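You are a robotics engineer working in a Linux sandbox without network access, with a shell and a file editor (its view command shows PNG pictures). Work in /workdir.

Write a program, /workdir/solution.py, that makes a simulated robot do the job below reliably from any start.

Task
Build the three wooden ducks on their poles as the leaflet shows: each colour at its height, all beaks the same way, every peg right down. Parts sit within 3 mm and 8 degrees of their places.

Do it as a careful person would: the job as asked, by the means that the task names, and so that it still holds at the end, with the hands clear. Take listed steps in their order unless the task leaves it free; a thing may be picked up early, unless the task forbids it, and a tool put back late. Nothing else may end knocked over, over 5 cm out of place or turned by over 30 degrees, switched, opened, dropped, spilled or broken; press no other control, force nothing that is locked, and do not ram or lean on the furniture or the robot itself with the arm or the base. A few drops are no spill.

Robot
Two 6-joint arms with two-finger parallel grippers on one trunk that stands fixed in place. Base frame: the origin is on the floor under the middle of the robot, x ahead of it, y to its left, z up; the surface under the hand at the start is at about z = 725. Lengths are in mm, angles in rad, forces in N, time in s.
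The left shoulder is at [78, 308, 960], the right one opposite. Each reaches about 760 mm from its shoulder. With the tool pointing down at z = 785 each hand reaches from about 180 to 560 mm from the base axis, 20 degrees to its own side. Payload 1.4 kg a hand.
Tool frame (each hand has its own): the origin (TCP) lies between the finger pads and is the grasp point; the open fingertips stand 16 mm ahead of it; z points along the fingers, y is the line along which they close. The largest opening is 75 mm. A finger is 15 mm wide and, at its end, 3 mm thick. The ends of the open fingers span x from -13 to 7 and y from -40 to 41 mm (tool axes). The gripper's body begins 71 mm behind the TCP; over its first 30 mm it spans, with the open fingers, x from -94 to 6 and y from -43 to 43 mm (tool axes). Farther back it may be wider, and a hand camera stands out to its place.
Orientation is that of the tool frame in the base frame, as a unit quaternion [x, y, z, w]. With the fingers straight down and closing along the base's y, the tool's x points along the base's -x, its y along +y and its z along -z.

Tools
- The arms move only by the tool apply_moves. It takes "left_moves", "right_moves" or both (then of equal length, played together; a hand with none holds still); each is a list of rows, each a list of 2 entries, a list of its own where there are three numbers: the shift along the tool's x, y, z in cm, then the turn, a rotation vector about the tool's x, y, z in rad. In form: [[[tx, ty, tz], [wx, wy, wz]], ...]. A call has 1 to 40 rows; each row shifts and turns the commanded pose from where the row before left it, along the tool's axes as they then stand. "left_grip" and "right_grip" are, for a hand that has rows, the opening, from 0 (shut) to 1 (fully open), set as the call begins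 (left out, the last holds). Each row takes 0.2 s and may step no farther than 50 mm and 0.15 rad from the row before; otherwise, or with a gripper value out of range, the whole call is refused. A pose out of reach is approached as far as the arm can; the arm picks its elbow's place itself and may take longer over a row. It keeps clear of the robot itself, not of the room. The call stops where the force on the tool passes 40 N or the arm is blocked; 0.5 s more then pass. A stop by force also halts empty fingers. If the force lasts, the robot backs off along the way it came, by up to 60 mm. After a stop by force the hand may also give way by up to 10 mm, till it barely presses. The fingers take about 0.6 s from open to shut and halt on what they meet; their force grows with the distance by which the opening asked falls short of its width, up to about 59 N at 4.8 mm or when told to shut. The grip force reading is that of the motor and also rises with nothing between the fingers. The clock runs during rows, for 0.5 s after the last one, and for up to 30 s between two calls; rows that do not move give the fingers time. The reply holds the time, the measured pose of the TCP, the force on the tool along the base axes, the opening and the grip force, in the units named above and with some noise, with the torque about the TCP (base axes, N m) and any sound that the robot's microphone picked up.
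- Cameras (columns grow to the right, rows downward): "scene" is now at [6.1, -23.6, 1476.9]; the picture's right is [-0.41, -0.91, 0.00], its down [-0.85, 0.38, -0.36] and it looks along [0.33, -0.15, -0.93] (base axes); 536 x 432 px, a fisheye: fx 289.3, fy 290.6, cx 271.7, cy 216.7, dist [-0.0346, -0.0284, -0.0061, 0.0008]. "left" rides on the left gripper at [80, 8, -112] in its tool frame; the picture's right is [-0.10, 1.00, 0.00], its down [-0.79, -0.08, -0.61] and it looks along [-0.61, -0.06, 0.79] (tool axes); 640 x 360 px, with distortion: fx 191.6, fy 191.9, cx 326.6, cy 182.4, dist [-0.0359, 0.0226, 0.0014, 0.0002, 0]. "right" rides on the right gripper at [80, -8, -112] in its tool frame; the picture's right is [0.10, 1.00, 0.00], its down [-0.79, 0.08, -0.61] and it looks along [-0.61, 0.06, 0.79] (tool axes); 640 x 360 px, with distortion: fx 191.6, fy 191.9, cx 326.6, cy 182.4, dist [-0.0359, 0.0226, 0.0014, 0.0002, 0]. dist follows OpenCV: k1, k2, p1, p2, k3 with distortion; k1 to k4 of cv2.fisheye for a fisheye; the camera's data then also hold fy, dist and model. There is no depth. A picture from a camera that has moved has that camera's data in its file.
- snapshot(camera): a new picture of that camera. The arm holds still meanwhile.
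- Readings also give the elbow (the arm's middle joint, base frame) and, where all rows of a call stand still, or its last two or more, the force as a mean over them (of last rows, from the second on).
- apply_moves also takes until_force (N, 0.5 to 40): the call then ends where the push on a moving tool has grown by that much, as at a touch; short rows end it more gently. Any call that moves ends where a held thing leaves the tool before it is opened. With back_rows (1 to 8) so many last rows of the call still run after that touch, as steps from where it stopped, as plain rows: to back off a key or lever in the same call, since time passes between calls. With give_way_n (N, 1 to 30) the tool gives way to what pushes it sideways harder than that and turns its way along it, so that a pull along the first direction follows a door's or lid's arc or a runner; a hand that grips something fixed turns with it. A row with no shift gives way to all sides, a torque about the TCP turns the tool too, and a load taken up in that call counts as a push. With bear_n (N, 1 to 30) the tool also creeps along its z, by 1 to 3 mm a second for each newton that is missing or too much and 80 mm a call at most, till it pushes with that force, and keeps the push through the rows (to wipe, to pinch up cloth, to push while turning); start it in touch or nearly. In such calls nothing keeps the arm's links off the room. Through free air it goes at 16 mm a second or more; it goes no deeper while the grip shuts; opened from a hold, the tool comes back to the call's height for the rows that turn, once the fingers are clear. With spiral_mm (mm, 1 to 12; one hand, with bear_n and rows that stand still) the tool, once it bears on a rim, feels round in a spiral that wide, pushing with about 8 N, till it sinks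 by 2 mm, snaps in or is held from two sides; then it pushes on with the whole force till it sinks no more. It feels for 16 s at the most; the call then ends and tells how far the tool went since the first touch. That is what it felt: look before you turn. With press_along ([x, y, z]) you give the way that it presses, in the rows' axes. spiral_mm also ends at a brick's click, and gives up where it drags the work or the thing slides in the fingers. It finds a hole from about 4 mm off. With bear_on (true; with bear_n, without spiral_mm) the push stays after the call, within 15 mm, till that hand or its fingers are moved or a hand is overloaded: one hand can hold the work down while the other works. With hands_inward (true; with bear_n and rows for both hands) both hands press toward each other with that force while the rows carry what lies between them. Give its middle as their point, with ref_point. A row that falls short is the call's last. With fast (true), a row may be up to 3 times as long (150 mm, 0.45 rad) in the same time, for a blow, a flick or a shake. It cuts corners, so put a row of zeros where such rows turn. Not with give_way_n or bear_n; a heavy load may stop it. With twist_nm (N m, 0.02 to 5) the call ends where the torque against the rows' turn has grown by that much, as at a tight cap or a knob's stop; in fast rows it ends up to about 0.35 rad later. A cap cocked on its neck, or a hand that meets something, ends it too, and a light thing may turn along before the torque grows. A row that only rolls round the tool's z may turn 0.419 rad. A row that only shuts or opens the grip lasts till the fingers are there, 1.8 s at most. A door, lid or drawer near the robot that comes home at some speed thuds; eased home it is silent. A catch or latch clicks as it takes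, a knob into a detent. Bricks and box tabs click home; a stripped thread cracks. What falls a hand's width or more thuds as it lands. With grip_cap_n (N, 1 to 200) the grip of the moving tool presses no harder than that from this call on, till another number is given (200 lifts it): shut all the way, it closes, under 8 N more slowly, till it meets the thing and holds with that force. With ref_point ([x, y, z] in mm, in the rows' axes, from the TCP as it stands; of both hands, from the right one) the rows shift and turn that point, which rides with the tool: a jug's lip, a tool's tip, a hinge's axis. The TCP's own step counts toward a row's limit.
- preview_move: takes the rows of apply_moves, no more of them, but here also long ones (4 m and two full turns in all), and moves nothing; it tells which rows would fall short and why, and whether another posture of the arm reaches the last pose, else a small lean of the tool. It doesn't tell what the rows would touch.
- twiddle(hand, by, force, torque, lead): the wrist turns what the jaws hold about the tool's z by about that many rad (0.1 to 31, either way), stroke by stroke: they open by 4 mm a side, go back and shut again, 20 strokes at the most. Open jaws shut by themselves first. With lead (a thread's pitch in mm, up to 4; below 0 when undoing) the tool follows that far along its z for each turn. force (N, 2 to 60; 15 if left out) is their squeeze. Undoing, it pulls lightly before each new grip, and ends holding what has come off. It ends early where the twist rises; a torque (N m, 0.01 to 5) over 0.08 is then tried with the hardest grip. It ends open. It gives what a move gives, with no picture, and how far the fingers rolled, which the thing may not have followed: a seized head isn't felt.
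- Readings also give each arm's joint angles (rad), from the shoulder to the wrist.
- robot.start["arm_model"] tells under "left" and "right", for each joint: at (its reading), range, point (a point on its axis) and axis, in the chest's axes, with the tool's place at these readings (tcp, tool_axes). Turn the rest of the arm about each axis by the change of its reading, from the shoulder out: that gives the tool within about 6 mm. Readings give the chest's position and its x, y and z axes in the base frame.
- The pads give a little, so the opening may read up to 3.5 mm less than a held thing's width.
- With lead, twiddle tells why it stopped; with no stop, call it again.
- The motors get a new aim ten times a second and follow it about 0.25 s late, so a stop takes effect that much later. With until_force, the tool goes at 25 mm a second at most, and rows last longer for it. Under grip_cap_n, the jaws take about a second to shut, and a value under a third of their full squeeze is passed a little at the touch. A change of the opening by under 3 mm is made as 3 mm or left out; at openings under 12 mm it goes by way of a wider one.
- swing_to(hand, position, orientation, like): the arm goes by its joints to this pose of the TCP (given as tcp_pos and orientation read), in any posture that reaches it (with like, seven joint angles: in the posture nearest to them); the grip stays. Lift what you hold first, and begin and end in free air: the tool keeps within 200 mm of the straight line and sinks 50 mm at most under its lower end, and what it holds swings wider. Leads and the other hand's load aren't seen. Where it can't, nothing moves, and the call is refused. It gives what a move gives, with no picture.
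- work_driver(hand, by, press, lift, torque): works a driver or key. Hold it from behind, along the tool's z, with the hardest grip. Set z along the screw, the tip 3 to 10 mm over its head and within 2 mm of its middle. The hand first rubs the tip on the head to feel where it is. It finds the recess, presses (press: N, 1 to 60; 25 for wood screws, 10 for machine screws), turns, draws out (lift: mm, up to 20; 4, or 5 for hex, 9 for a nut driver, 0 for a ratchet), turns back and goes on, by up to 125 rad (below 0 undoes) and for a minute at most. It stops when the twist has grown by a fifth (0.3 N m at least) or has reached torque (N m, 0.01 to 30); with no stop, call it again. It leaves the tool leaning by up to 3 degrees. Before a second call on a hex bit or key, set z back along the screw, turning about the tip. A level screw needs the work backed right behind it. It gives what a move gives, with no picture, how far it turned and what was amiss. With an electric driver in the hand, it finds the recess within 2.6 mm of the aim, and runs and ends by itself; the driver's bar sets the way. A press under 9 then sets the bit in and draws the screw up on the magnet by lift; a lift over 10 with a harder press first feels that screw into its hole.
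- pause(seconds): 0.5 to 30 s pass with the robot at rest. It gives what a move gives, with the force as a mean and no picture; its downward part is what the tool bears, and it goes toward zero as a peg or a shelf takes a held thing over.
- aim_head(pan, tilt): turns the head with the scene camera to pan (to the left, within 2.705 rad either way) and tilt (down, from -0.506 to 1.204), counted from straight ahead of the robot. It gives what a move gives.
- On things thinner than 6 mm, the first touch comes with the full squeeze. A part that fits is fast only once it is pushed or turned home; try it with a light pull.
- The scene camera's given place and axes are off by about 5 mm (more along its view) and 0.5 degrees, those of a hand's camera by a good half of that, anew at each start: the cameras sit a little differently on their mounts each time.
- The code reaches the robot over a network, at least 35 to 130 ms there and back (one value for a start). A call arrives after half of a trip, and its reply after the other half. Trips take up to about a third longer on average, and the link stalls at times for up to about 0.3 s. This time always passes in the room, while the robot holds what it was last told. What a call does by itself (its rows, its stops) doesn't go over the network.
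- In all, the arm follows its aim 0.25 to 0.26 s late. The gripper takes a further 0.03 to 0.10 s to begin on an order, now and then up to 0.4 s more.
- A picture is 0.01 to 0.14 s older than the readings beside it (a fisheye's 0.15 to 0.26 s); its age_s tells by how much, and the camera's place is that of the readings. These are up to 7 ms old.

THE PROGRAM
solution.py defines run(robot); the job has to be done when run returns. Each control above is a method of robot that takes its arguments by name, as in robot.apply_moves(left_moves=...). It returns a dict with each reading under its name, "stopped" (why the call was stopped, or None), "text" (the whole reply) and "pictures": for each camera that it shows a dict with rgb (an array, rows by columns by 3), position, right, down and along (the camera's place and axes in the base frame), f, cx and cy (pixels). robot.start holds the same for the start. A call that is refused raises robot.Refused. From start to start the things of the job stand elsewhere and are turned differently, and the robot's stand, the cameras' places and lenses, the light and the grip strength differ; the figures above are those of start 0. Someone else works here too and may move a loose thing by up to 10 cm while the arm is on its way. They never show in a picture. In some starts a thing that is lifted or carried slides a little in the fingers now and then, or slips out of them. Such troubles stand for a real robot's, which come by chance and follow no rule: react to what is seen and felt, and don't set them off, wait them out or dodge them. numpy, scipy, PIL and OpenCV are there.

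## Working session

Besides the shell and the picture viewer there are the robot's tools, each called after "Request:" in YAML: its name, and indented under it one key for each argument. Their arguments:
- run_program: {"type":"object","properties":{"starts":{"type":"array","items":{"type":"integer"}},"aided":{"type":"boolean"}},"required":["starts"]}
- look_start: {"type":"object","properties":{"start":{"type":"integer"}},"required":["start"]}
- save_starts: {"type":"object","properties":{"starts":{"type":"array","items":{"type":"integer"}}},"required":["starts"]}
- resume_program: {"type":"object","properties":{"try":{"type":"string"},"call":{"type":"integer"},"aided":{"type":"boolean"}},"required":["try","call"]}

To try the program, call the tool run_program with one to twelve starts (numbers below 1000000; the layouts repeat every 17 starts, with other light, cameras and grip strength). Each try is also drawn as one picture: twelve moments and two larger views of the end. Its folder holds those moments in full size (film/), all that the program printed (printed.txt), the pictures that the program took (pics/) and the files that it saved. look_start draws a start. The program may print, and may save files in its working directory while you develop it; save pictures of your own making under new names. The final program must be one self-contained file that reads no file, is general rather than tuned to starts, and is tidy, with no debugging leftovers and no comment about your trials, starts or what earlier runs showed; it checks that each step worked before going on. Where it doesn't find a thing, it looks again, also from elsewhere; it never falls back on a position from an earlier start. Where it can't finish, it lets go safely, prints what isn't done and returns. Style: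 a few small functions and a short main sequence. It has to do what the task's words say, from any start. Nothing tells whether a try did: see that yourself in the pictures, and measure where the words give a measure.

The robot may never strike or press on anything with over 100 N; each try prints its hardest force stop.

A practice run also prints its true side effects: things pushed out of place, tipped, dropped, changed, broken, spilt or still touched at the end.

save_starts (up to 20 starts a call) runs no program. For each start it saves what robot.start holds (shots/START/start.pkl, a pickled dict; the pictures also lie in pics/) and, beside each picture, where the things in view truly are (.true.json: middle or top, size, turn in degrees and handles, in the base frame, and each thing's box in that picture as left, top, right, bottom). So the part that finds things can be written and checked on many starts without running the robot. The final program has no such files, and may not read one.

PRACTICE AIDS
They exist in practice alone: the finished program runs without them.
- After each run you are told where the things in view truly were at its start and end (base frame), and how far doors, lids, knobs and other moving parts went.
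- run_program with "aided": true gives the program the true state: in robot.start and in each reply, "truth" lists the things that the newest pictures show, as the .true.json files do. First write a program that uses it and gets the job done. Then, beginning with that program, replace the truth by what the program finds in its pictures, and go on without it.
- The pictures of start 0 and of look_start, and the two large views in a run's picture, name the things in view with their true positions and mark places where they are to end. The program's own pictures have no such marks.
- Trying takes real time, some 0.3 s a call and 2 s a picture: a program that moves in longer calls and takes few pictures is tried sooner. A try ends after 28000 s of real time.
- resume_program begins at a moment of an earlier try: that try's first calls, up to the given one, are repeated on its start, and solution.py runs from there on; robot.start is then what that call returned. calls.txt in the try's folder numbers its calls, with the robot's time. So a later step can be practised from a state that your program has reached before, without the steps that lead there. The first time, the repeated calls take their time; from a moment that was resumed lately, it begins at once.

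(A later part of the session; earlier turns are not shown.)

```bash
cd /workdir; cat layouts.py; python3 layouts.py; cat t16.py | head -30; cat plot.py ov.py show.py
```

```text
import json,glob
for s in range(17):
    th={}
    L=[]
    for c in ['scene','left','right']:
        for t in json.load(open(f'shots/{s}/pics/000_{c}.true.json'))['things']:
            k=(t['name'],tuple(t['centre']))
            if k not in th: th[k]=t
    print('start',s)
    for k in sorted(th):
        t=th[k]; print('   ',t['name'].ljust(18),t['centre'],t['size'],t['yaw'],t['tilt'],t['foot_top_z'],{a:b for a,b in t.items() if a not in('name','centre','size','yaw','tilt','foot_top_z','box')} or '')
start 0
    blue duck body     [375.0, 214.0, 750.0] [88.0, 22.0, 33.0] 130.0 0 [734.0, 767.0] 
    duck head          [344.0, 109.0, 739.0] [43.0, 18.0, 19.0] -152.0 12 [725.0, 753.0] 
    duck head          [385.0, 39.0, 743.0] [43.0, 18.0, 19.0] 131.0 0 [734.0, 753.0] 
    duck head          [514.0, 310.0, 738.0] [43.0, 18.0, 19.0] -55.0 23 [720.0, 756.0] 
    duck kit board     [500.0, -115.0, 736.0] [820.0, 290.0, 23.0] -90.0 0 [725.0, 748.0] 
    duck neck          [346.0, -117.0, 753.0] [14.0, 14.0, 56.0] 81.0 0 [725.0, 781.0] 
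    duck neck          [370.0, -368.0, 762.0] [14.0, 14.0, 56.0] -23.0 0 [734.0, 790.0] 
    duck neck          [410.0, -521.0, 762.0] [14.0, 14.0, 56.0] -131.0 0 [734.0, 790.0] 
    long pole          [400.0, -455.0, 813.0] [16.0, 16.0, 154.0] -90.0 0 [736.0, 890.0] 
    middle pole        [400.0, -335.0, 798.0] [16.0, 16.0, 124.0] -90.0 0 [736.0, 860.0] 
    red duck body      [428.0, 309.0, 746.0] [88.0, 22.0, 33.0] 32.0 20 [719.0, 773.0] 
    short pole         [400.0, -395.0, 783.0] [16.0, 16.0, 94.0] -90.0 0 [736.0, 830.0] 
    walnut stand       [510.0, -115.0, 749.0] [290.0, 90.0, 30.0] -90.0 0 [734.0, 764.0] 
    yellow duck body   [510.0, 119.0, 750.0] [88.0, 22.0, 33.0] -90.0 0 [734.0, 767.0] 
start 1
    blue duck body     [489.0, 355.0, 750.0] [88.0, 22.0, 33.0] 115.0 0 [734.0, 767.0] 
    duck head          [440.0, 145.0, 738.0] [43.0, 18.0, 19.0] -27.0 22 [721.0, 756.0] 
    duck head          [445.0, 453.0, 734.0] [43.0, 18.0, 19.0] -104.0 0 [725.0, 744.0] 
    duck head          [616.0, 323.0, 743.0] [43.0, 18.0, 19.0] -15.0 0 [734.0, 753.0] 
    duck kit board     [600.0, 35.0, 736.0] [820.0, 290.0, 23.0] -90.0 0 [725.0, 748.0] 
    duck neck          [467.0, -330.0, 762.0] [14.0, 14.0, 56.0] -125.0 0 [734.0, 790.0] 
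    duck neck          [474.0, -93.0, 762.0] [14.0, 14.0, 56.0] -97.0 0 [734.0, 790.0] 
    duck neck          [652.0, -248.0, 762.0] [14.0, 14.0, 56.0] -47.0 0 [734.0, 790.0] 
    long pole          [500.0, -305.0, 813.0] [16.0, 16.0, 154.0] -90.0 0 [736.0, 890.0] 
    middle pole        [500.0, -185.0, 798.0] [16.0, 16.0, 124.0] -90.0 0 [736.0, 860.0] 
    red duck body      [463.0, 44.0, 750.0] [88.0, 22.0, 33.0] -131.0 0 [734.0, 767.0] 
    short pole         [500.0, -245.0, 783.0] [16.0, 16.0, 94.0] -90.0 0 [736.0, 830.0] 
    walnut stand       [610.0, 35.0, 749.0] [290.0, 90.0, 30.0] -90.0 0 [734.0, 764.0] 
    yellow duck body   [558.0, 440.0, 750.0] [88.0, 22.0, 33.0] -177.0 0 [734.0, 767.0] 
start 2
    blue duck body     [586.0, 286.0, 750.0] [88.0, 22.0, 33.0] 3.0 0 [734.0, 767.0] 
    duck head          [387.0, 434.0, 738.0] [43.0, 18.0, 19.0] 13.0 20 [721.0, 754.0] 
    duck head          [395.0, 345.0, 734.0] [43.0, 18.0, 19.0] -105.0 0 [725.0, 744.0] 
    duck head          [456.0, 356.0, 743.0] [43.0, 18.0, 19.0] -112.0 0 [734.0, 753.0] 
    duck kit board     [550.0, 35.0, 736.0] [820.0, 290.0, 23.0] -90.0 0 [725.0, 748.0] 
    duck neck          [447.0, -114.0, 762.0] [14.0, 14.0, 56.0] 158.0 0 [734.0, 790.0] 
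    duck neck          [465.0, -361.0, 762.0] [14.0, 14.0, 56.0] 18.0 0 [734.0, 790.0] 
    duck neck          [493.0, -212.0, 762.0] [14.0, 14.0, 56.0] 146.0 0 [734.0, 790.0] 
    long pole          [450.0, -305.0, 813.0] [16.0, 16.0, 154.0] -90.0 0 [736.0, 890.0] 
    middle pole        [450.0, -185.0, 798.0] [16.0, 16.0, 124.0] -90.0 0 [736.0, 860.0] 
    red duck body      [382.0, 79.0, 736.0] [88.0, 22.0, 33.0] 90.0 90 [725.0, 747.0] 
    short pole         [450.0, -245.0, 783.0] [16.0, 16.0, 94.0] -90.0 0 [736.0, 830.0] 
    walnut stand       [560.0, 35.0, 749.0] [290.0, 90.0, 30.0] -90.0 0 [734.0, 764.0] 
    yellow duck body   [389.0, 218.0, 741.0] [88.0, 22.0, 33.0] 96.0 0 [725.0, 758.0] 
start 3
    blue duck body     [479.0, 69.0, 750.0] [88.0, 22.0, 33.0] -177.0 0 [734.0, 767.0] 
    duck head          [394.0, 272.0, 734.0] [43.0, 18.0, 19.0] 94.0 90 [725.0, 743.0] 
    duck head          [487.0, 178.0, 743.0] [43.0, 18.0, 19.0] -158.0 0 [734.0, 753.0] 
    duck head          [591.0, 256.0, 743.0] [43.0, 18.0, 19.0] -159.0 0 [734.0, 753.0] 
    duck kit board     [550.0, -115.0, 736.0] [820.0, 290.0, 23.0] -90.0 0 [725.0, 748.0] 
    duck neck          [399.0, -352.0, 753.0] [14.0, 14.0, 56.0] 12.0 0 [725.0, 781.0] 
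    duck neck          [540.0, -517.0, 762.0] [14.0, 14.0, 56.0] 103.0 0 [734.0, 790.0] 
    duck neck          [577.0, -423.0, 741.0] [14.0, 14.0, 56.0] 82.0 90 [731.0, 751.0] 
    long pole          [450.0, -455.0, 813.0] [16.0, 16.0, 154.0] -90.0 0 [736.0, 890.0] 
    middle pole        [450.0, -335.0, 798.0] [16.0, 16.0, 124.0] -90.0 0 [736.0, 860.0] 
    red duck body      [403.0, -10.0, 750.0] [88.0, 22.0, 33.0] -147.0 0 [734.0, 767.0] 
    short pole         [450.0, -395.0, 783.0] [16.0, 16.0, 94.0] -90.0 0 [736.0, 830.0] 
    walnut stand       [560.0, -115.0, 749.0] [290.0, 90.0, 30.0] -90.0 0 [734.0, 764.0] 
    yellow duck body   [590.0, 113.0, 750.0] [88.0, 22.0, 33.0] 57.0 0 [734.0, 767.0] 
start 4
    blue duck body     [493.0, -117.0, 750.0] [88.0, 22.0, 33.0] 106.0 0 [734.0, 767.0] 
    duck head          [495.0, 280.0, 743.0] [43.0, 18.0, 19.0] -97.0 0 [734.0, 753.0] 
    duck head          [576.0, 307.0, 739.0] [43.0, 18.0, 19.0] 118.0 12 [725.0, 752.0] 
    duck head          [632.0, 281.0, 743.0] [43.0, 18.0, 19.0] -16.0 0 [734.0, 753.0] 
    duck kit board     [600.0, -115.0, 736.0] [820.0, 290.0, 23.0] -90.0 0 [725.0, 748.0] 
    duck neck          [517.0, -510.0, 762.0] [14.0, 14.0, 56.0] 61.0 0 [734.0, 790.0] 
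    duck neck          [627.0, -285.0, 762.0] [14.0, 14.0, 56.0] 23.0 0 [734.0, 790.0] 
    duck neck          [629.0, -378.0, 762.0] [14.0, 14.0, 56.0] 32.0 0 [734.0, 790.0] 
    long pole          [500.0, -455.0, 813.0] [16.0, 16.0, 154.0] -90.0 0 [736.0, 890.0] 
    middle pole        [500.0, -335.0, 798.0] [16.0, 16.0, 124.0] -90.0 0 [736.0, 860.0] 
    red duck body      [440.0, 196.0, 746.0] [88.0, 22.0, 33.0] -179.0 23 [713.0, 778.0] 
    short pole         [500.0, -395.0, 783.0] [16.0, 16.0, 94.0] -90.0 0 [736.0, 830.0] 
    walnut stand       [610.0, -115.0, 749.0] [290.0, 90.0, 30.0] -90.0 0 [734.0, 764.0] 
    yellow duck body   [564.0, 87.0, 750.0] [88.0, 22.0, 33.0] 68.0 0 [734.0, 767.0] 
start 5
    blue duck body     [323.0, 288.0, 750.0] [88.0, 22.0, 33.0] 16.0 0 [734.0, 767.0] 
    duck head          [333.0, 429.0, 743.0] [43.0, 18.0, 19.0] -81.0 0 [734.0, 753.0] 
    duck head          [394.0, 413.0, 743.0] [43.0, 18.0, 19.0] 144.0 0 [734.0, 753.0] 
    duck head          [460.0, 439.0, 743.0] [43.0, 18.0, 19.0] -160.0 0 [734.0, 753.0] 
    duck kit board     [450.0, 35.0, 736.0] [820.0, 290.0, 23.0] -90.0 0 [725.0, 748.0] 
    duck neck          [293.0, -103.0, 753.0] [14.0, 14.0, 56.0] 77.0 0 [725.0, 781.0] 
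    duck neck          [315.0, -333.0, 762.0] [14.0, 14.0, 56.0] -79.0 0 [734.0, 790.0] 
    duck neck          [478.0, -386.0, 753.0] [14.0, 14.0, 56.0] -39.0 0 [725.0, 781.0] 
    long pole          [350.0, -305.0, 813.0] [16.0, 16.0, 154.0] -90.0 0 [736.0, 890.0] 
    middle pole        [350.0, -185.0, 798.0] [16.0, 16.0, 124.0] -90.0 0 [736.0, 860.0] 
    red duck body      [474.0, 271.0, 750.0] [88.0, 22.0, 33.0] -127.0 0 [734.0, 767.0] 
    short pole         [350.0, -245.0, 783.0] [16.0, 16.0, 94.0] -90.0 0 [736.0, 830.0] 
    walnut stand       [460.0, 35.0, 749.0] [290.0, 90.0, 30.0] -90.0 0 [734.0, 764.0] 
    yellow duck body   [338.0, 148.0, 750.0] [88.0, 22.0, 33.0] -42.0 0 [734.0, 767.0] 
start 6
    blue duck body     [338.0, 186.0, 746.0] [88.0, 22.0, 33.0] -119.0 18 [720.0, 771.0] 
    duck head          [391.0, 267.0, 743.0] [43.0, 18.0, 19.0] 23.0 0 [734.0, 753.0] 
    duck head          [441.0, 508.0, 739.0] [43.0, 18.0, 19.0] -76.0 23 [721.0, 757.0] 
    duck head          [504.0, 416.0, 743.0] [43.0, 18.0, 19.0] -97.0 0 [734.0, 753.0] 
    duck kit board     [500.0, 85.0, 736.0] [820.0, 290.0, 23.0] -90.0 0 [725.0, 748.0] 
    duck neck          [327.0, -177.0, 732.0] [14.0, 14.0, 56.0] -84.0 90 [724.0, 740.0] 
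    duck neck          [397.0, -24.0, 762.0] [14.0, 14.0, 56.0] 81.0 0 [734.0, 790.0] 
    duck neck          [479.0, -323.0, 762.0] [14.0, 14.0, 56.0] 81.0 0 [734.0, 790.0] 
    long pole          [400.0, -255.0, 813.0] [16.0, 16.0, 154.0] -90.0 0 [736.0, 890.0] 
    middle pole        [400.0, -135.0, 798.0] [16.0, 16.0, 124.0] -90.0 0 [736.0, 860.0] 
    red duck body      [387.0, 464.0, 750.0] [88.0, 22.0, 33.0] 104.0 0 [734.0, 767.0] 
    short pole         [400.0, -195.0, 783.0] [16.0, 16.0, 94.0] -90.0 0 [736.0, 830.0] 
    walnut stand       [510.0, 85.0, 749.0] [290.0, 90.0, 30.0] -90.0 0 [734.0, 764.0] 
    yellow duck body   [519.0, 313.0, 750.0] [88.0, 22.0, 33.0] 29.0 0 [734.0, 767.0] 
start 7
    blue duck body     [413.0, 11.0, 750.0] [88.0, 22.0, 33.0] 119.0 0 [734.0, 767.0] 
    duck head          [436.0, 361.0, 737.0] [43.0, 18.0, 19.0] -138.0 23 [720.0, 755.0] 
    duck head          [441.0, 193.0, 743.0] [43.0, 18.0, 19.0] -150.0 0 [734.0, 753.0] 
    duck head          [456.0, 110.0, 743.0] [43.0, 18.0, 19.0] -107.0 0 [734.0, 753.0] 
    duck kit board     [550.0, -65.0, 736.0] [820.0, 290.0, 23.0] -90.0 0 [725.0, 748.0] 
    duck neck          [377.0, -218.0, 732.0] [14.0, 14.0, 56.0] -85.0 90 [724.0, 740.0] 
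    duck neck          [546.0, -482.0, 753.0] [14.0, 14.0, 56.0] 36.0 0 [725.0, 781.0] 
    duck neck          [554.0, -314.0, 762.0] [14.0, 14.0, 56.0] -95.0 0 [734.0, 790.0] 
    long pole          [450.0, -405.0, 813.0] [16.0, 16.0, 154.0] -90.0 0 [736.0, 890.0] 
    middle pole        [450.0, -285.0, 798.0] [16.0, 16.0, 124.0] -90.0 0 [736.0, 860.0] 
    red duck body      [421.0, 280.0, 750.0] [88.0, 22.0, 33.0] -123.0 0 [734.0, 767.0] 
    short pole         [450.0, -345.0, 783.0] [16.0, 16.0, 94.0] -90.0 0 [736.0, 830.0] 
    walnut stand       [560.0, -65.0, 749.0] [290.0, 90.0, 30.0] -90.0 0 [734.0, 764.0] 
    yellow duck body   [560.0, 169.0, 750.0] [88.0, 22.0, 33.0] -90.0 0 [734.0, 767.0] 
start 8
    blue duck body     [494.0, 222.0, 750.0] [88.0, 22.0, 33.0] -15.0 0 [734.0, 767.0] 
    duck head          [342.0, 242.0, 734.0] [43.0, 18.0, 19.0] -100.0 0 [725.0, 744.0] 
    duck head          [359.0, 333.0, 743.0] [43.0, 18.0, 19.0] -118.0 0 [734.0, 753.0] 
    duck head          [388.0, 173.0, 743.0] [43.0, 18.0, 19.0] 27.0 0 [734.0, 753.0] 
    duck kit board     [500.0, -15.0, 736.0] [820.0, 290.0, 23.0] -90.0 0 [725.0, 748.0] 
    duck neck          [359.0, -34.0, 762.0] [14.0, 14.0, 56.0] -19.0 0 [734.0, 790.0] 
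    duck neck          [369.0, -432.0, 753.0] [14.0, 14.0, 56.0] 27.0 0 [725.0, 781.0] 
    duck neck          [534.0, -357.0, 762.0] [14.0, 14.0, 56.0] -134.0 0 [734.0, 790.0] 
    long pole          [400.0, -355.0, 813.0] [16.0, 16.0, 154.0] -90.0 0 [736.0, 890.0] 
    middle pole        [400.0, -235.0, 798.0] [16.0, 16.0, 124.0] -90.0 0 [736.0, 860.0] 
    red duck body      [489.0, 284.0, 750.0] [88.0, 22.0, 33.0] 175.0 0 [734.0, 767.0] 
    short pole         [400.0, -295.0, 783.0] [16.0, 16.0, 94.0] -90.0 0 [736.0, 830.0] 
    walnut stand       [510.0, -15.0, 749.0] [290.0, 90.0, 30.0] -90.0 0 [734.0, 764.0] 
    yellow duck body   [384.0, 67.0, 750.0] [88.0, 22.0, 33.0] 0.0 0 [734.0, 767.0] 
start 9
    blue duck body     [342.0, -7.0, 746.0] [88.0, 22.0, 33.0] -173.0 25 [712.0, 780.0] 
    duck head          [331.0, 172.0, 734.0] [43.0, 18.0, 19.0] -14.0 0 [725.0, 744.0] 
    duck head          [378.0, 399.0, 743.0] [43.0, 18.0, 19.0] 80.0 24 [725.0, 760.0] 
    duck head          [502.0, 256.0, 743.0] [43.0, 18.0, 19.0] 146.0 0 [734.0, 753.0] 
    duck kit board     [500.0, -15.0, 736.0] [820.0, 290.0, 23.0] -90.0 0 [725.0, 748.0] 
    duck neck          [372.0, -70.0, 762.0] [14.0, 14.0, 56.0] -87.0 0 [734.0, 790.0] 
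    duck neck          [561.0, -382.0, 762.0] [14.0, 14.0, 56.0] 81.0 0 [734.0, 790.0] 
    duck neck          [594.0, -271.0, 762.0] [14.0, 14.0, 56.0] 7.0 0 [734.0, 790.0] 
    long pole          [400.0, -355.0, 813.0] [16.0, 16.0, 154.0] -90.0 0 [736.0, 890.0] 
    middle pole        [400.0, -235.0, 798.0] [16.0, 16.0, 124.0] -90.0 0 [736.0, 860.0] 
    red duck body      [484.0, 197.0, 750.0] [88.0, 22.0, 33.0] -22.0 0 [734.0, 767.0] 
    short pole         [400.0, -295.0, 783.0] [16.0, 16.0, 94.0] -90.0 0 [736.0, 830.0] 
    walnut stand       [510.0, -15.0, 749.0] [290.0, 90.0, 30.0] -90.0 0 [734.0, 764.0] 
    yellow duck body   [524.0, 389.0, 750.0] [88.0, 22.0, 33.0] -76.0 0 [734.0, 767.0] 
start 10
    blue duck body     [550.0, 146.0, 750.0] [88.0, 22.0, 33.0] 129.0 0 [734.0, 767.0] 
    duck head          [432.0, 111.0, 737.0] [43.0, 18.0, 19.0] 12.0 18 [721.0, 753.0] 
    duck head          [449.0, 240.0, 741.0] [43.0, 18.0, 19.0] 166.0 19 [725.0, 757.0] 
    duck head          [625.0, 109.0, 743.0] [43.0, 18.0, 19.0] 10.0 0 [734.0, 753.0] 
    duck neck          [468.0, -376.0, 762.0] [14.0, 14.0, 56.0] -168.0 0 [734.0, 790.0] 
    duck neck          [476.0, -145.0, 762.0] [14.0, 14.0, 56.0] 152.0 0 [734.0, 790.0] 
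    duck neck          [588.0, -445.0, 762.0] [14.0, 14.0, 56.0] 25.0 0 [734.0, 790.0] 
    long pole          [500.0, -405.0, 813.0] [16.0, 16.0, 154.0] -90.0 0 [736.0, 890.0] 
    middle pole        [500.0, -285.0, 798.0] [16.0, 16.0, 124.0] -90.0 0 [736.0, 860.0] 
    red duck body      [482.0, -16.0, 750.0] [88.0, 22.0, 33.0] 84.0 0 [734.0, 767.0] 
    short pole         [500.0, -345.0, 783.0] [16.0, 16.0, 94.0] -90.0 0 [736.0, 830.0] 
    yellow duck body   [532.0, 317.0, 750.0] [88.0, 22.0, 33.0] 93.0 0 [734.0, 767.0] 
start 11
    blue duck body     [397.0, 46.0, 749.0] [88.0, 22.0, 33.0] 55.0 16 [724.0, 774.0] 
    duck head          [417.0, 198.0, 743.0] [43.0, 18.0, 19.0] -105.0 0 [734.0, 753.0] 
    duck head          [459.0, 347.0, 743.0] [43.0, 18.0, 19.0] -31.0 0 [734.0, 753.0] 
    duck head          [525.0, 455.0, 739.0] [43.0, 18.0, 19.0] 52.0 13 [725.0, 753.0] 
    duck neck          [423.0, -95.0, 762.0] [14.0, 14.0, 56.0] -26.0 0 [734.0, 790.0] 
    duck neck          [495.0, -275.0, 762.0] [14.0, 14.0, 56.0] 77.0 0 [734.0, 790.0] 
    duck neck          [579.0, -300.0, 762.0] [14.0, 14.0, 56.0] 66.0 0 [734.0, 790.0] 
    long pole          [450.0, -305.0, 813.0] [16.0, 16.0, 154.0] -90.0 0 [736.0, 890.0] 
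    middle pole        [450.0, -185.0, 798.0] [16.0, 16.0, 124.0] -90.0 0 [736.0, 860.0] 
    red duck body      [445.0, 298.0, 750.0] [88.0, 22.0, 33.0] -175.0 0 [734.0, 767.0] 
    short pole         [450.0, -245.0, 783.0] [16.0, 16.0, 94.0] -90.0 0 [736.0, 830.0] 
    yellow duck body   [525.0, 229.0, 750.0] [88.0, 22.0, 33.0] -27.0 0 [734.0, 767.0] 
start 12
    blue duck body     [358.0, -6.0, 750.0] [88.0, 22.0, 33.0] 155.0 0 [734.0, 767.0] 
    duck head          [332.0, 180.0, 734.0] [43.0, 18.0, 19.0] -61.0 90 [725.0, 743.0] 
    duck head          [398.0, -83.0, 743.0] [43.0, 18.0, 19.0] 152.0 0 [734.0, 753.0] 
    duck head          [464.0, 317.0, 734.0] [43.0, 18.0, 19.0] -17.0 90 [725.0, 743.0] 
    duck kit board     [500.0, -115.0, 736.0] [820.0, 290.0, 23.0] -90.0 0 [725.0, 748.0] 
    duck neck          [437.0, -302.0, 762.0] [14.0, 14.0, 56.0] -169.0 0 [734.0, 790.0] 
    duck neck          [460.0, -507.0, 762.0] [14.0, 14.0, 56.0] -83.0 0 [734.0, 790.0] 
    duck neck          [525.0, -404.0, 762.0] [14.0, 14.0, 56.0] 85.0 0 [734.0, 790.0] 
    long pole          [400.0, -455.0, 813.0] [16.0, 16.0, 154.0] -90.0 0 [736.0, 890.0] 
    middle pole        [400.0, -335.0, 798.0] [16.0, 16.0, 124.0] -90.0 0 [736.0, 860.0] 
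    red duck body      [376.0, 88.0, 750.0] [88.0, 22.0, 33.0] 68.0 0 [734.0, 767.0] 
    short pole         [400.0, -395.0, 783.0] [16.0, 16.0, 94.0] -90.0 0 [736.0, 830.0] 
    walnut stand       [510.0, -115.0, 749.0] [290.0, 90.0, 30.0] -90.0 0 [734.0, 764.0] 
    yellow duck body   [341.0, -156.0, 746.0] [88.0, 22.0, 33.0] 149.0 19 [716.0, 776.0] 
start 13
    blue duck body     [414.0, 137.0, 750.0] [88.0, 22.0, 33.0] -81.0 0 [734.0, 767.0] 
    duck head          [442.0, 317.0, 743.0] [43.0, 18.0, 19.0] -136.0 0 [734.0, 753.0] 
    duck head          [449.0, 394.0, 743.0] [43.0, 18.0, 19.0] -23.0 0 [734.0, 753.0] 
    duck head          [517.0, 439.0, 743.0] [43.0, 18.0, 19.0] -171.0 0 [734.0, 753.0] 
    duck kit board     [550.0, 35.0, 736.0] [820.0, 290.0, 23.0] -90.0 0 [725.0, 748.0] 
    duck neck          [469.0, -95.0, 762.0] [14.0, 14.0, 56.0] -143.0 0 [734.0, 790.0] 
    duck neck          [562.0, -269.0, 762.0] [14.0, 14.0, 56.0] 6.0 0 [734.0, 790.0] 
    duck neck          [574.0, -237.0, 762.0] [14.0, 14.0, 56.0] -77.0 0 [734.0, 790.0] 
    long pole          [450.0, -305.0, 813.0] [16.0, 16.0, 154.0] -90.0 0 [736.0, 890.0] 
    middle pole        [450.0, -185.0, 798.0] [16.0, 16.0, 124.0] -90.0 0 [736.0, 860.0] 
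    red duck body      [500.0, 269.0, 750.0] [88.0, 22.0, 33.0] -90.0 0 [734.0, 767.0] 
    short pole         [450.0, -245.0, 783.0] [16.0, 16.0, 94.0] -90.0 0 [736.0, 830.0] 
    walnut stand       [560.0, 35.0, 749.0] [290.0, 90.0, 30.0] -90.0 0 [734.0, 764.0] 
    yellow duck body   [560.0, 269.0, 750.0] [88.0, 22.0, 33.0] -90.0 0 [734.0, 767.0] 
start 14
    blue duck body     [406.0, 426.0, 750.0] [88.0, 22.0, 33.0] 124.0 0 [734.0, 767.0] 
    duck head          [559.0, 302.0, 743.0] [43.0, 18.0, 19.0] 114.0 0 [734.0, 753.0] 
    duck head          [574.0, 458.0, 734.0] [43.0, 18.0, 19.0] 7.0 0 [725.0, 744.0] 
    duck head          [582.0, 386.0, 743.0] [43.0, 18.0, 19.0] -91.0 0 [734.0, 753.0] 
    duck kit board     [550.0, 35.0, 736.0] [820.0, 290.0, 23.0] -90.0 0 [725.0, 748.0] 
    duck neck          [395.0, -322.0, 753.0] [14.0, 14.0, 56.0] -141.0 0 [725.0, 781.0] 
    duck neck          [460.0, -133.0, 762.0] [14.0, 14.0, 56.0] 88.0 0 [734.0, 790.0] 
    duck neck          [568.0, -231.0, 762.0] [14.0, 14.0, 56.0] -113.0 0 [734.0, 790.0] 
    long pole          [450.0, -305.0, 813.0] [16.0, 16.0, 154.0] -90.0 0 [736.0, 890.0] 
    middle pole        [450.0, -185.0, 798.0] [16.0, 16.0, 124.0] -90.0 0 [736.0, 860.0] 
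    red duck body      [379.0, 313.0, 736.0] [88.0, 22.0, 33.0] 95.0 90 [725.0, 747.0] 
    short pole         [450.0, -245.0, 783.0] [16.0, 16.0, 94.0] -90.0 0 [736.0, 830.0] 
    walnut stand       [560.0, 35.0, 749.0] [290.0, 90.0, 30.0] -90.0 0 [734.0, 764.0] 
    yellow duck body   [428.0, 138.0, 750.0] [88.0, 22.0, 33.0] -135.0 0 [734.0, 767.0] 
start 15
    blue duck body     [345.0, 248.0, 749.0] [88.0, 22.0, 33.0] 8.0 12 [723.0, 774.0] 
    duck head          [371.0, 380.0, 743.0] [43.0, 18.0, 19.0] -74.0 0 [734.0, 753.0] 
    duck head          [413.0, 175.0, 743.0] [43.0, 18.0, 19.0] 165.0 0 [734.0, 753.0] 
    duck head          [486.0, 378.0, 743.0] [43.0, 18.0, 19.0] 176.0 0 [734.0, 753.0] 
    duck kit board     [500.0, -15.0, 736.0] [820.0, 290.0, 23.0] -90.0 0 [725.0, 748.0] 
    duck neck          [345.0, -330.0, 753.0] [14.0, 14.0, 56.0] 86.0 0 [725.0, 781.0] 
    duck neck          [346.0, -153.0, 753.0] [14.0, 14.0, 56.0] -133.0 0 [725.0, 781.0] 
    duck neck          [493.0, -409.0, 762.0] [14.0, 14.0, 56.0] 74.0 0 [734.0, 790.0] 
    long pole          [400.0, -355.0, 813.0] [16.0, 16.0, 154.0] -90.0 0 [736.0, 890.0] 
    middle pole        [400.0, -235.0, 798.0] [16.0, 16.0, 124.0] -90.0 0 [736.0, 860.0] 
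    red duck body      [372.0, 70.0, 750.0] [88.0, 22.0, 33.0] 65.0 0 [734.0, 767.0] 
    short pole         [400.0, -295.0, 783.0] [16.0, 16.0, 94.0] -90.0 0 [736.0, 830.0] 
    walnut stand       [510.0, -15.0, 749.0] [290.0, 90.0, 30.0] -90.0 0 [734.0, 764.0] 
    yellow duck body   [473.0, 263.0, 750.0] [88.0, 22.0, 33.0] 40.0 0 [734.0, 767.0] 
start 16
    blue duck body     [375.0, 128.0, 750.0] [88.0, 22.0, 33.0] -45.0 0 [734.0, 767.0] 
    duck head          [364.0, 229.0, 743.0] [43.0, 18.0, 19.0] 12.0 0 [734.0, 753.0] 
    duck head          [424.0, 333.0, 743.0] [43.0, 18.0, 19.0] -167.0 0 [734.0, 753.0] 
    duck head          [465.0, 182.0, 743.0] [43.0, 18.0, 19.0] 112.0 0 [734.0, 753.0] 
    duck kit board     [500.0, -65.0, 736.0] [820.0, 290.0, 23.0] -90.0 0 [725.0, 748.0] 
    duck neck          [471.0, -482.0, 753.0] [14.0, 14.0, 56.0] 161.0 0 [725.0, 781.0] 
    duck neck          [514.0, -252.0, 762.0] [14.0, 14.0, 56.0] 18.0 0 [734.0, 790.0] 
    duck neck          [570.0, -429.0, 762.0] [14.0, 14.0, 56.0] 25.0 0 [734.0, 790.0] 
    long pole          [400.0, -405.0, 813.0] [16.0, 16.0, 154.0] -90.0 0 [736.0, 890.0] 
    middle pole        [400.0, -285.0, 798.0] [16.0, 16.0, 124.0] -90.0 0 [736.0, 860.0] 
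    red duck body      [357.0, 38.0, 750.0] [88.0, 22.0, 33.0] 179.0 0 [734.0, 767.0] 
    short pole         [400.0, -345.0, 783.0] [16.0, 16.0, 94.0] -90.0 0 [736.0, 830.0] 
    walnut stand       [510.0, -65.0, 749.0] [290.0, 90.0, 30.0] -90.0 0 [734.0, 764.0] 
    yellow duck body   [517.0, 274.0, 750.0] [88.0, 22.0, 33.0] -125.0 0 [734.0, 767.0] 
from ba import *
D=np.radians
PO=pickle.load(open('poses.pkl','rb'))
def views(run,c,maxd=260):
    out=[]
    for (r,h),L in PO.items():
        if r!=run: continue
        for i,C,_,tool,w in L:
            if np.linalg.norm(C[:3,3]-c)>maxd: continue
            v=View(load(run,i));v.pose=C;bl=[(FINGERS[s],tool@shift(0,s*w/2,0),1.5) for s in(-1,1)]+[(PALM,tool,1.5)]
            if v.clear(np.array([c]),bl)[0]: out.append((v,[(0,np.eye(4))],bl))
    return out
def grp(run,M,sig,maxd=260): return dict(pose=M,prior=M,sig=sig,obs=views(run,M[:3,3],maxd),bias=.25,run=run)
def held(name):
    G=[]
    for i,j,n,Cb,Ca,M,bl in pickle.load(open('runs/013_start8/shown.pkl','rb')):
        if name not in n: continue
        bl=[(PALM if s is None else FINGERS[s],P,2) for s,P in bl];obs=[]
        for k,C in((i,Cb),(j,Ca)): v=View(load('013_start8',k));v.pose=C;obs.append((v,[(0,np.eye(4))],bl))
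        G.append(dict(pose=M,prior=M,sig=[1.5]*3+[.03]*3,obs=obs,bias=.3))
    return G
UP=[1,1,.1,.002,.002,.02];LY=[1.5,.1,1.5,.003,.05,.003]
def show(G,sh,n=12,sc=4,half=55):
    ims=[]
    for g in G:
        for v,_,bl in sorted(g['obs'],key=lambda o:np.linalg.norm(o[0].pose[:3,3]-g['pose'][:3,3]))[:2]:
            u=v.project(sh.centre,g['pose']).astype(int);x0,y0=np.clip(u[0]-half,0,640-2*half),np.clip(u[1]-half*3//4,0,360-half*3//2)
            ims.append(draw(v,[Thing('a',sh,g['pose'])],[(None,)+b for b in bl],sc,(x0,y0,x0+2*half,y0+half*3//2)))
    tile(ims[:n],4)
if __name__=='__main__':
import cv2,numpy as np
COL=[(200,0,0),(0,0,220),(0,150,0),(0,140,220),(150,0,150),(90,90,90)]
def panel(series,w=520,h=300,title=''):
    im=np.full((h,w,3),255,np.uint8)
    xs=np.concatenate([s[0] for s in series]);ys=np.concatenate([s[1] for s in series])
    x0,x1,y0,y1=xs.min(),xs.max()+1e-9,ys.min(),ys.max()+1e-9
    f=lambda x,y:(int(45+(x-x0)/(x1-x0)*(w-55)),int(h-20-(y-y0)/(y1-y0)*(h-40)))
    for y in np.linspace(y0,y1,5): cv2.line(im,f(x0,y),f(x1,y),(225,225,225));cv2.putText(im,'%.3g'%y,(2,f(x0,y)[1]+4),0,.38,(0,0,0))
    for x in np.linspace(x0,x1,5): cv2.putText(im,'%.3g'%x,(f(x,y0)[0]-12,h-4),0,.38,(0,0,0))
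    for (x,y),c in zip(series,COL*3):
        p=[f(a,b) for a,b in zip(x,y)]
        for a,b in zip(p,p[1:]): cv2.line(im,a,b,c,1,cv2.LINE_AA)
        for a in p: cv2.circle(im,a,2,c,-1)
    cv2.putText(im,title,(50,14),0,.5,(0,0,0));return im
def tile(ims,cols,path='/workdir/v/a.png'):
    ims=list(ims);h=max(i.shape[0] for i in ims);w=max(i.shape[1] for i in ims)
    ims=[np.pad(i,((0,h-i.shape[0]),(0,w-i.shape[1]),(0,0))) for i in ims]
    while len(ims)%cols: ims.append(ims[0]*0)
    cv2.imwrite(path,np.vstack([np.hstack(ims[i:i+cols]) for i in range(0,len(ims),cols)]))
import sys,cv2,glob,numpy as np
from plot import tile
# ov.py run idxs scale [x0 y0 x1 y1 cols] (coordinates in the original picture)
d=glob.glob(f'/workdir/runs/{sys.argv[1]}*')[0];sc=float(sys.argv[3])/2
b=[2*int(v) for v in sys.argv[4:8]] if len(sys.argv)>7 else [0,0,1280,864];ims=[]
for i in sys.argv[2].split(','):
    im=cv2.resize(cv2.imread(f'{d}/o{int(i):03d}.jpg')[b[1]:b[3],b[0]:b[2]],None,fx=sc,fy=sc,interpolation=cv2.INTER_AREA if sc<1 else cv2.INTER_CUBIC);cv2.putText(im,i,(5,22),0,.7,(0,255,255),2);ims.append(im)
tile(ims,min(len(ims),int(sys.argv[8]) if len(sys.argv)>8 else 2))
import sys,pickle,cv2,numpy as np,glob
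# usage: show.py run idxs [scale] [x0 y0 x1 y1] [cols]
run=sys.argv[1];idx=[int(i) for i in sys.argv[2].split(',')];sc=float(sys.argv[3]) if len(sys.argv)>3 else 1
box=[int(v) for v in sys.argv[4:8]] if len(sys.argv)>7 else [0,0,640,360]
cols=int(sys.argv[8]) if len(sys.argv)>8 else 2
d=glob.glob(f'/workdir/runs/{run}*')[0]
ims=[]
for i in idx:
    im=pickle.load(open(f'{d}/shot{i:03d}.pkl','rb'))['rgb'][...,::-1]
    c=np.zeros((432,640,3),np.uint8);c[:im.shape[0],:im.shape[1]]=im
    c=cv2.resize(c[box[1]:box[3],box[0]:box[2]],None,fx=sc,fy=sc,interpolation=cv2.INTER_CUBIC)
    cv2.putText(c,str(i),(5,22),0,.7,(0,255,255),2);ims.append(c)
cols=min(cols,len(ims))
while len(ims)%cols: ims.append(ims[0]*0)
cv2.imwrite('/workdir/v/a.png',np.vstack([np.hstack(ims[i:i+cols]) for i in range(0,len(ims),cols)]))
```

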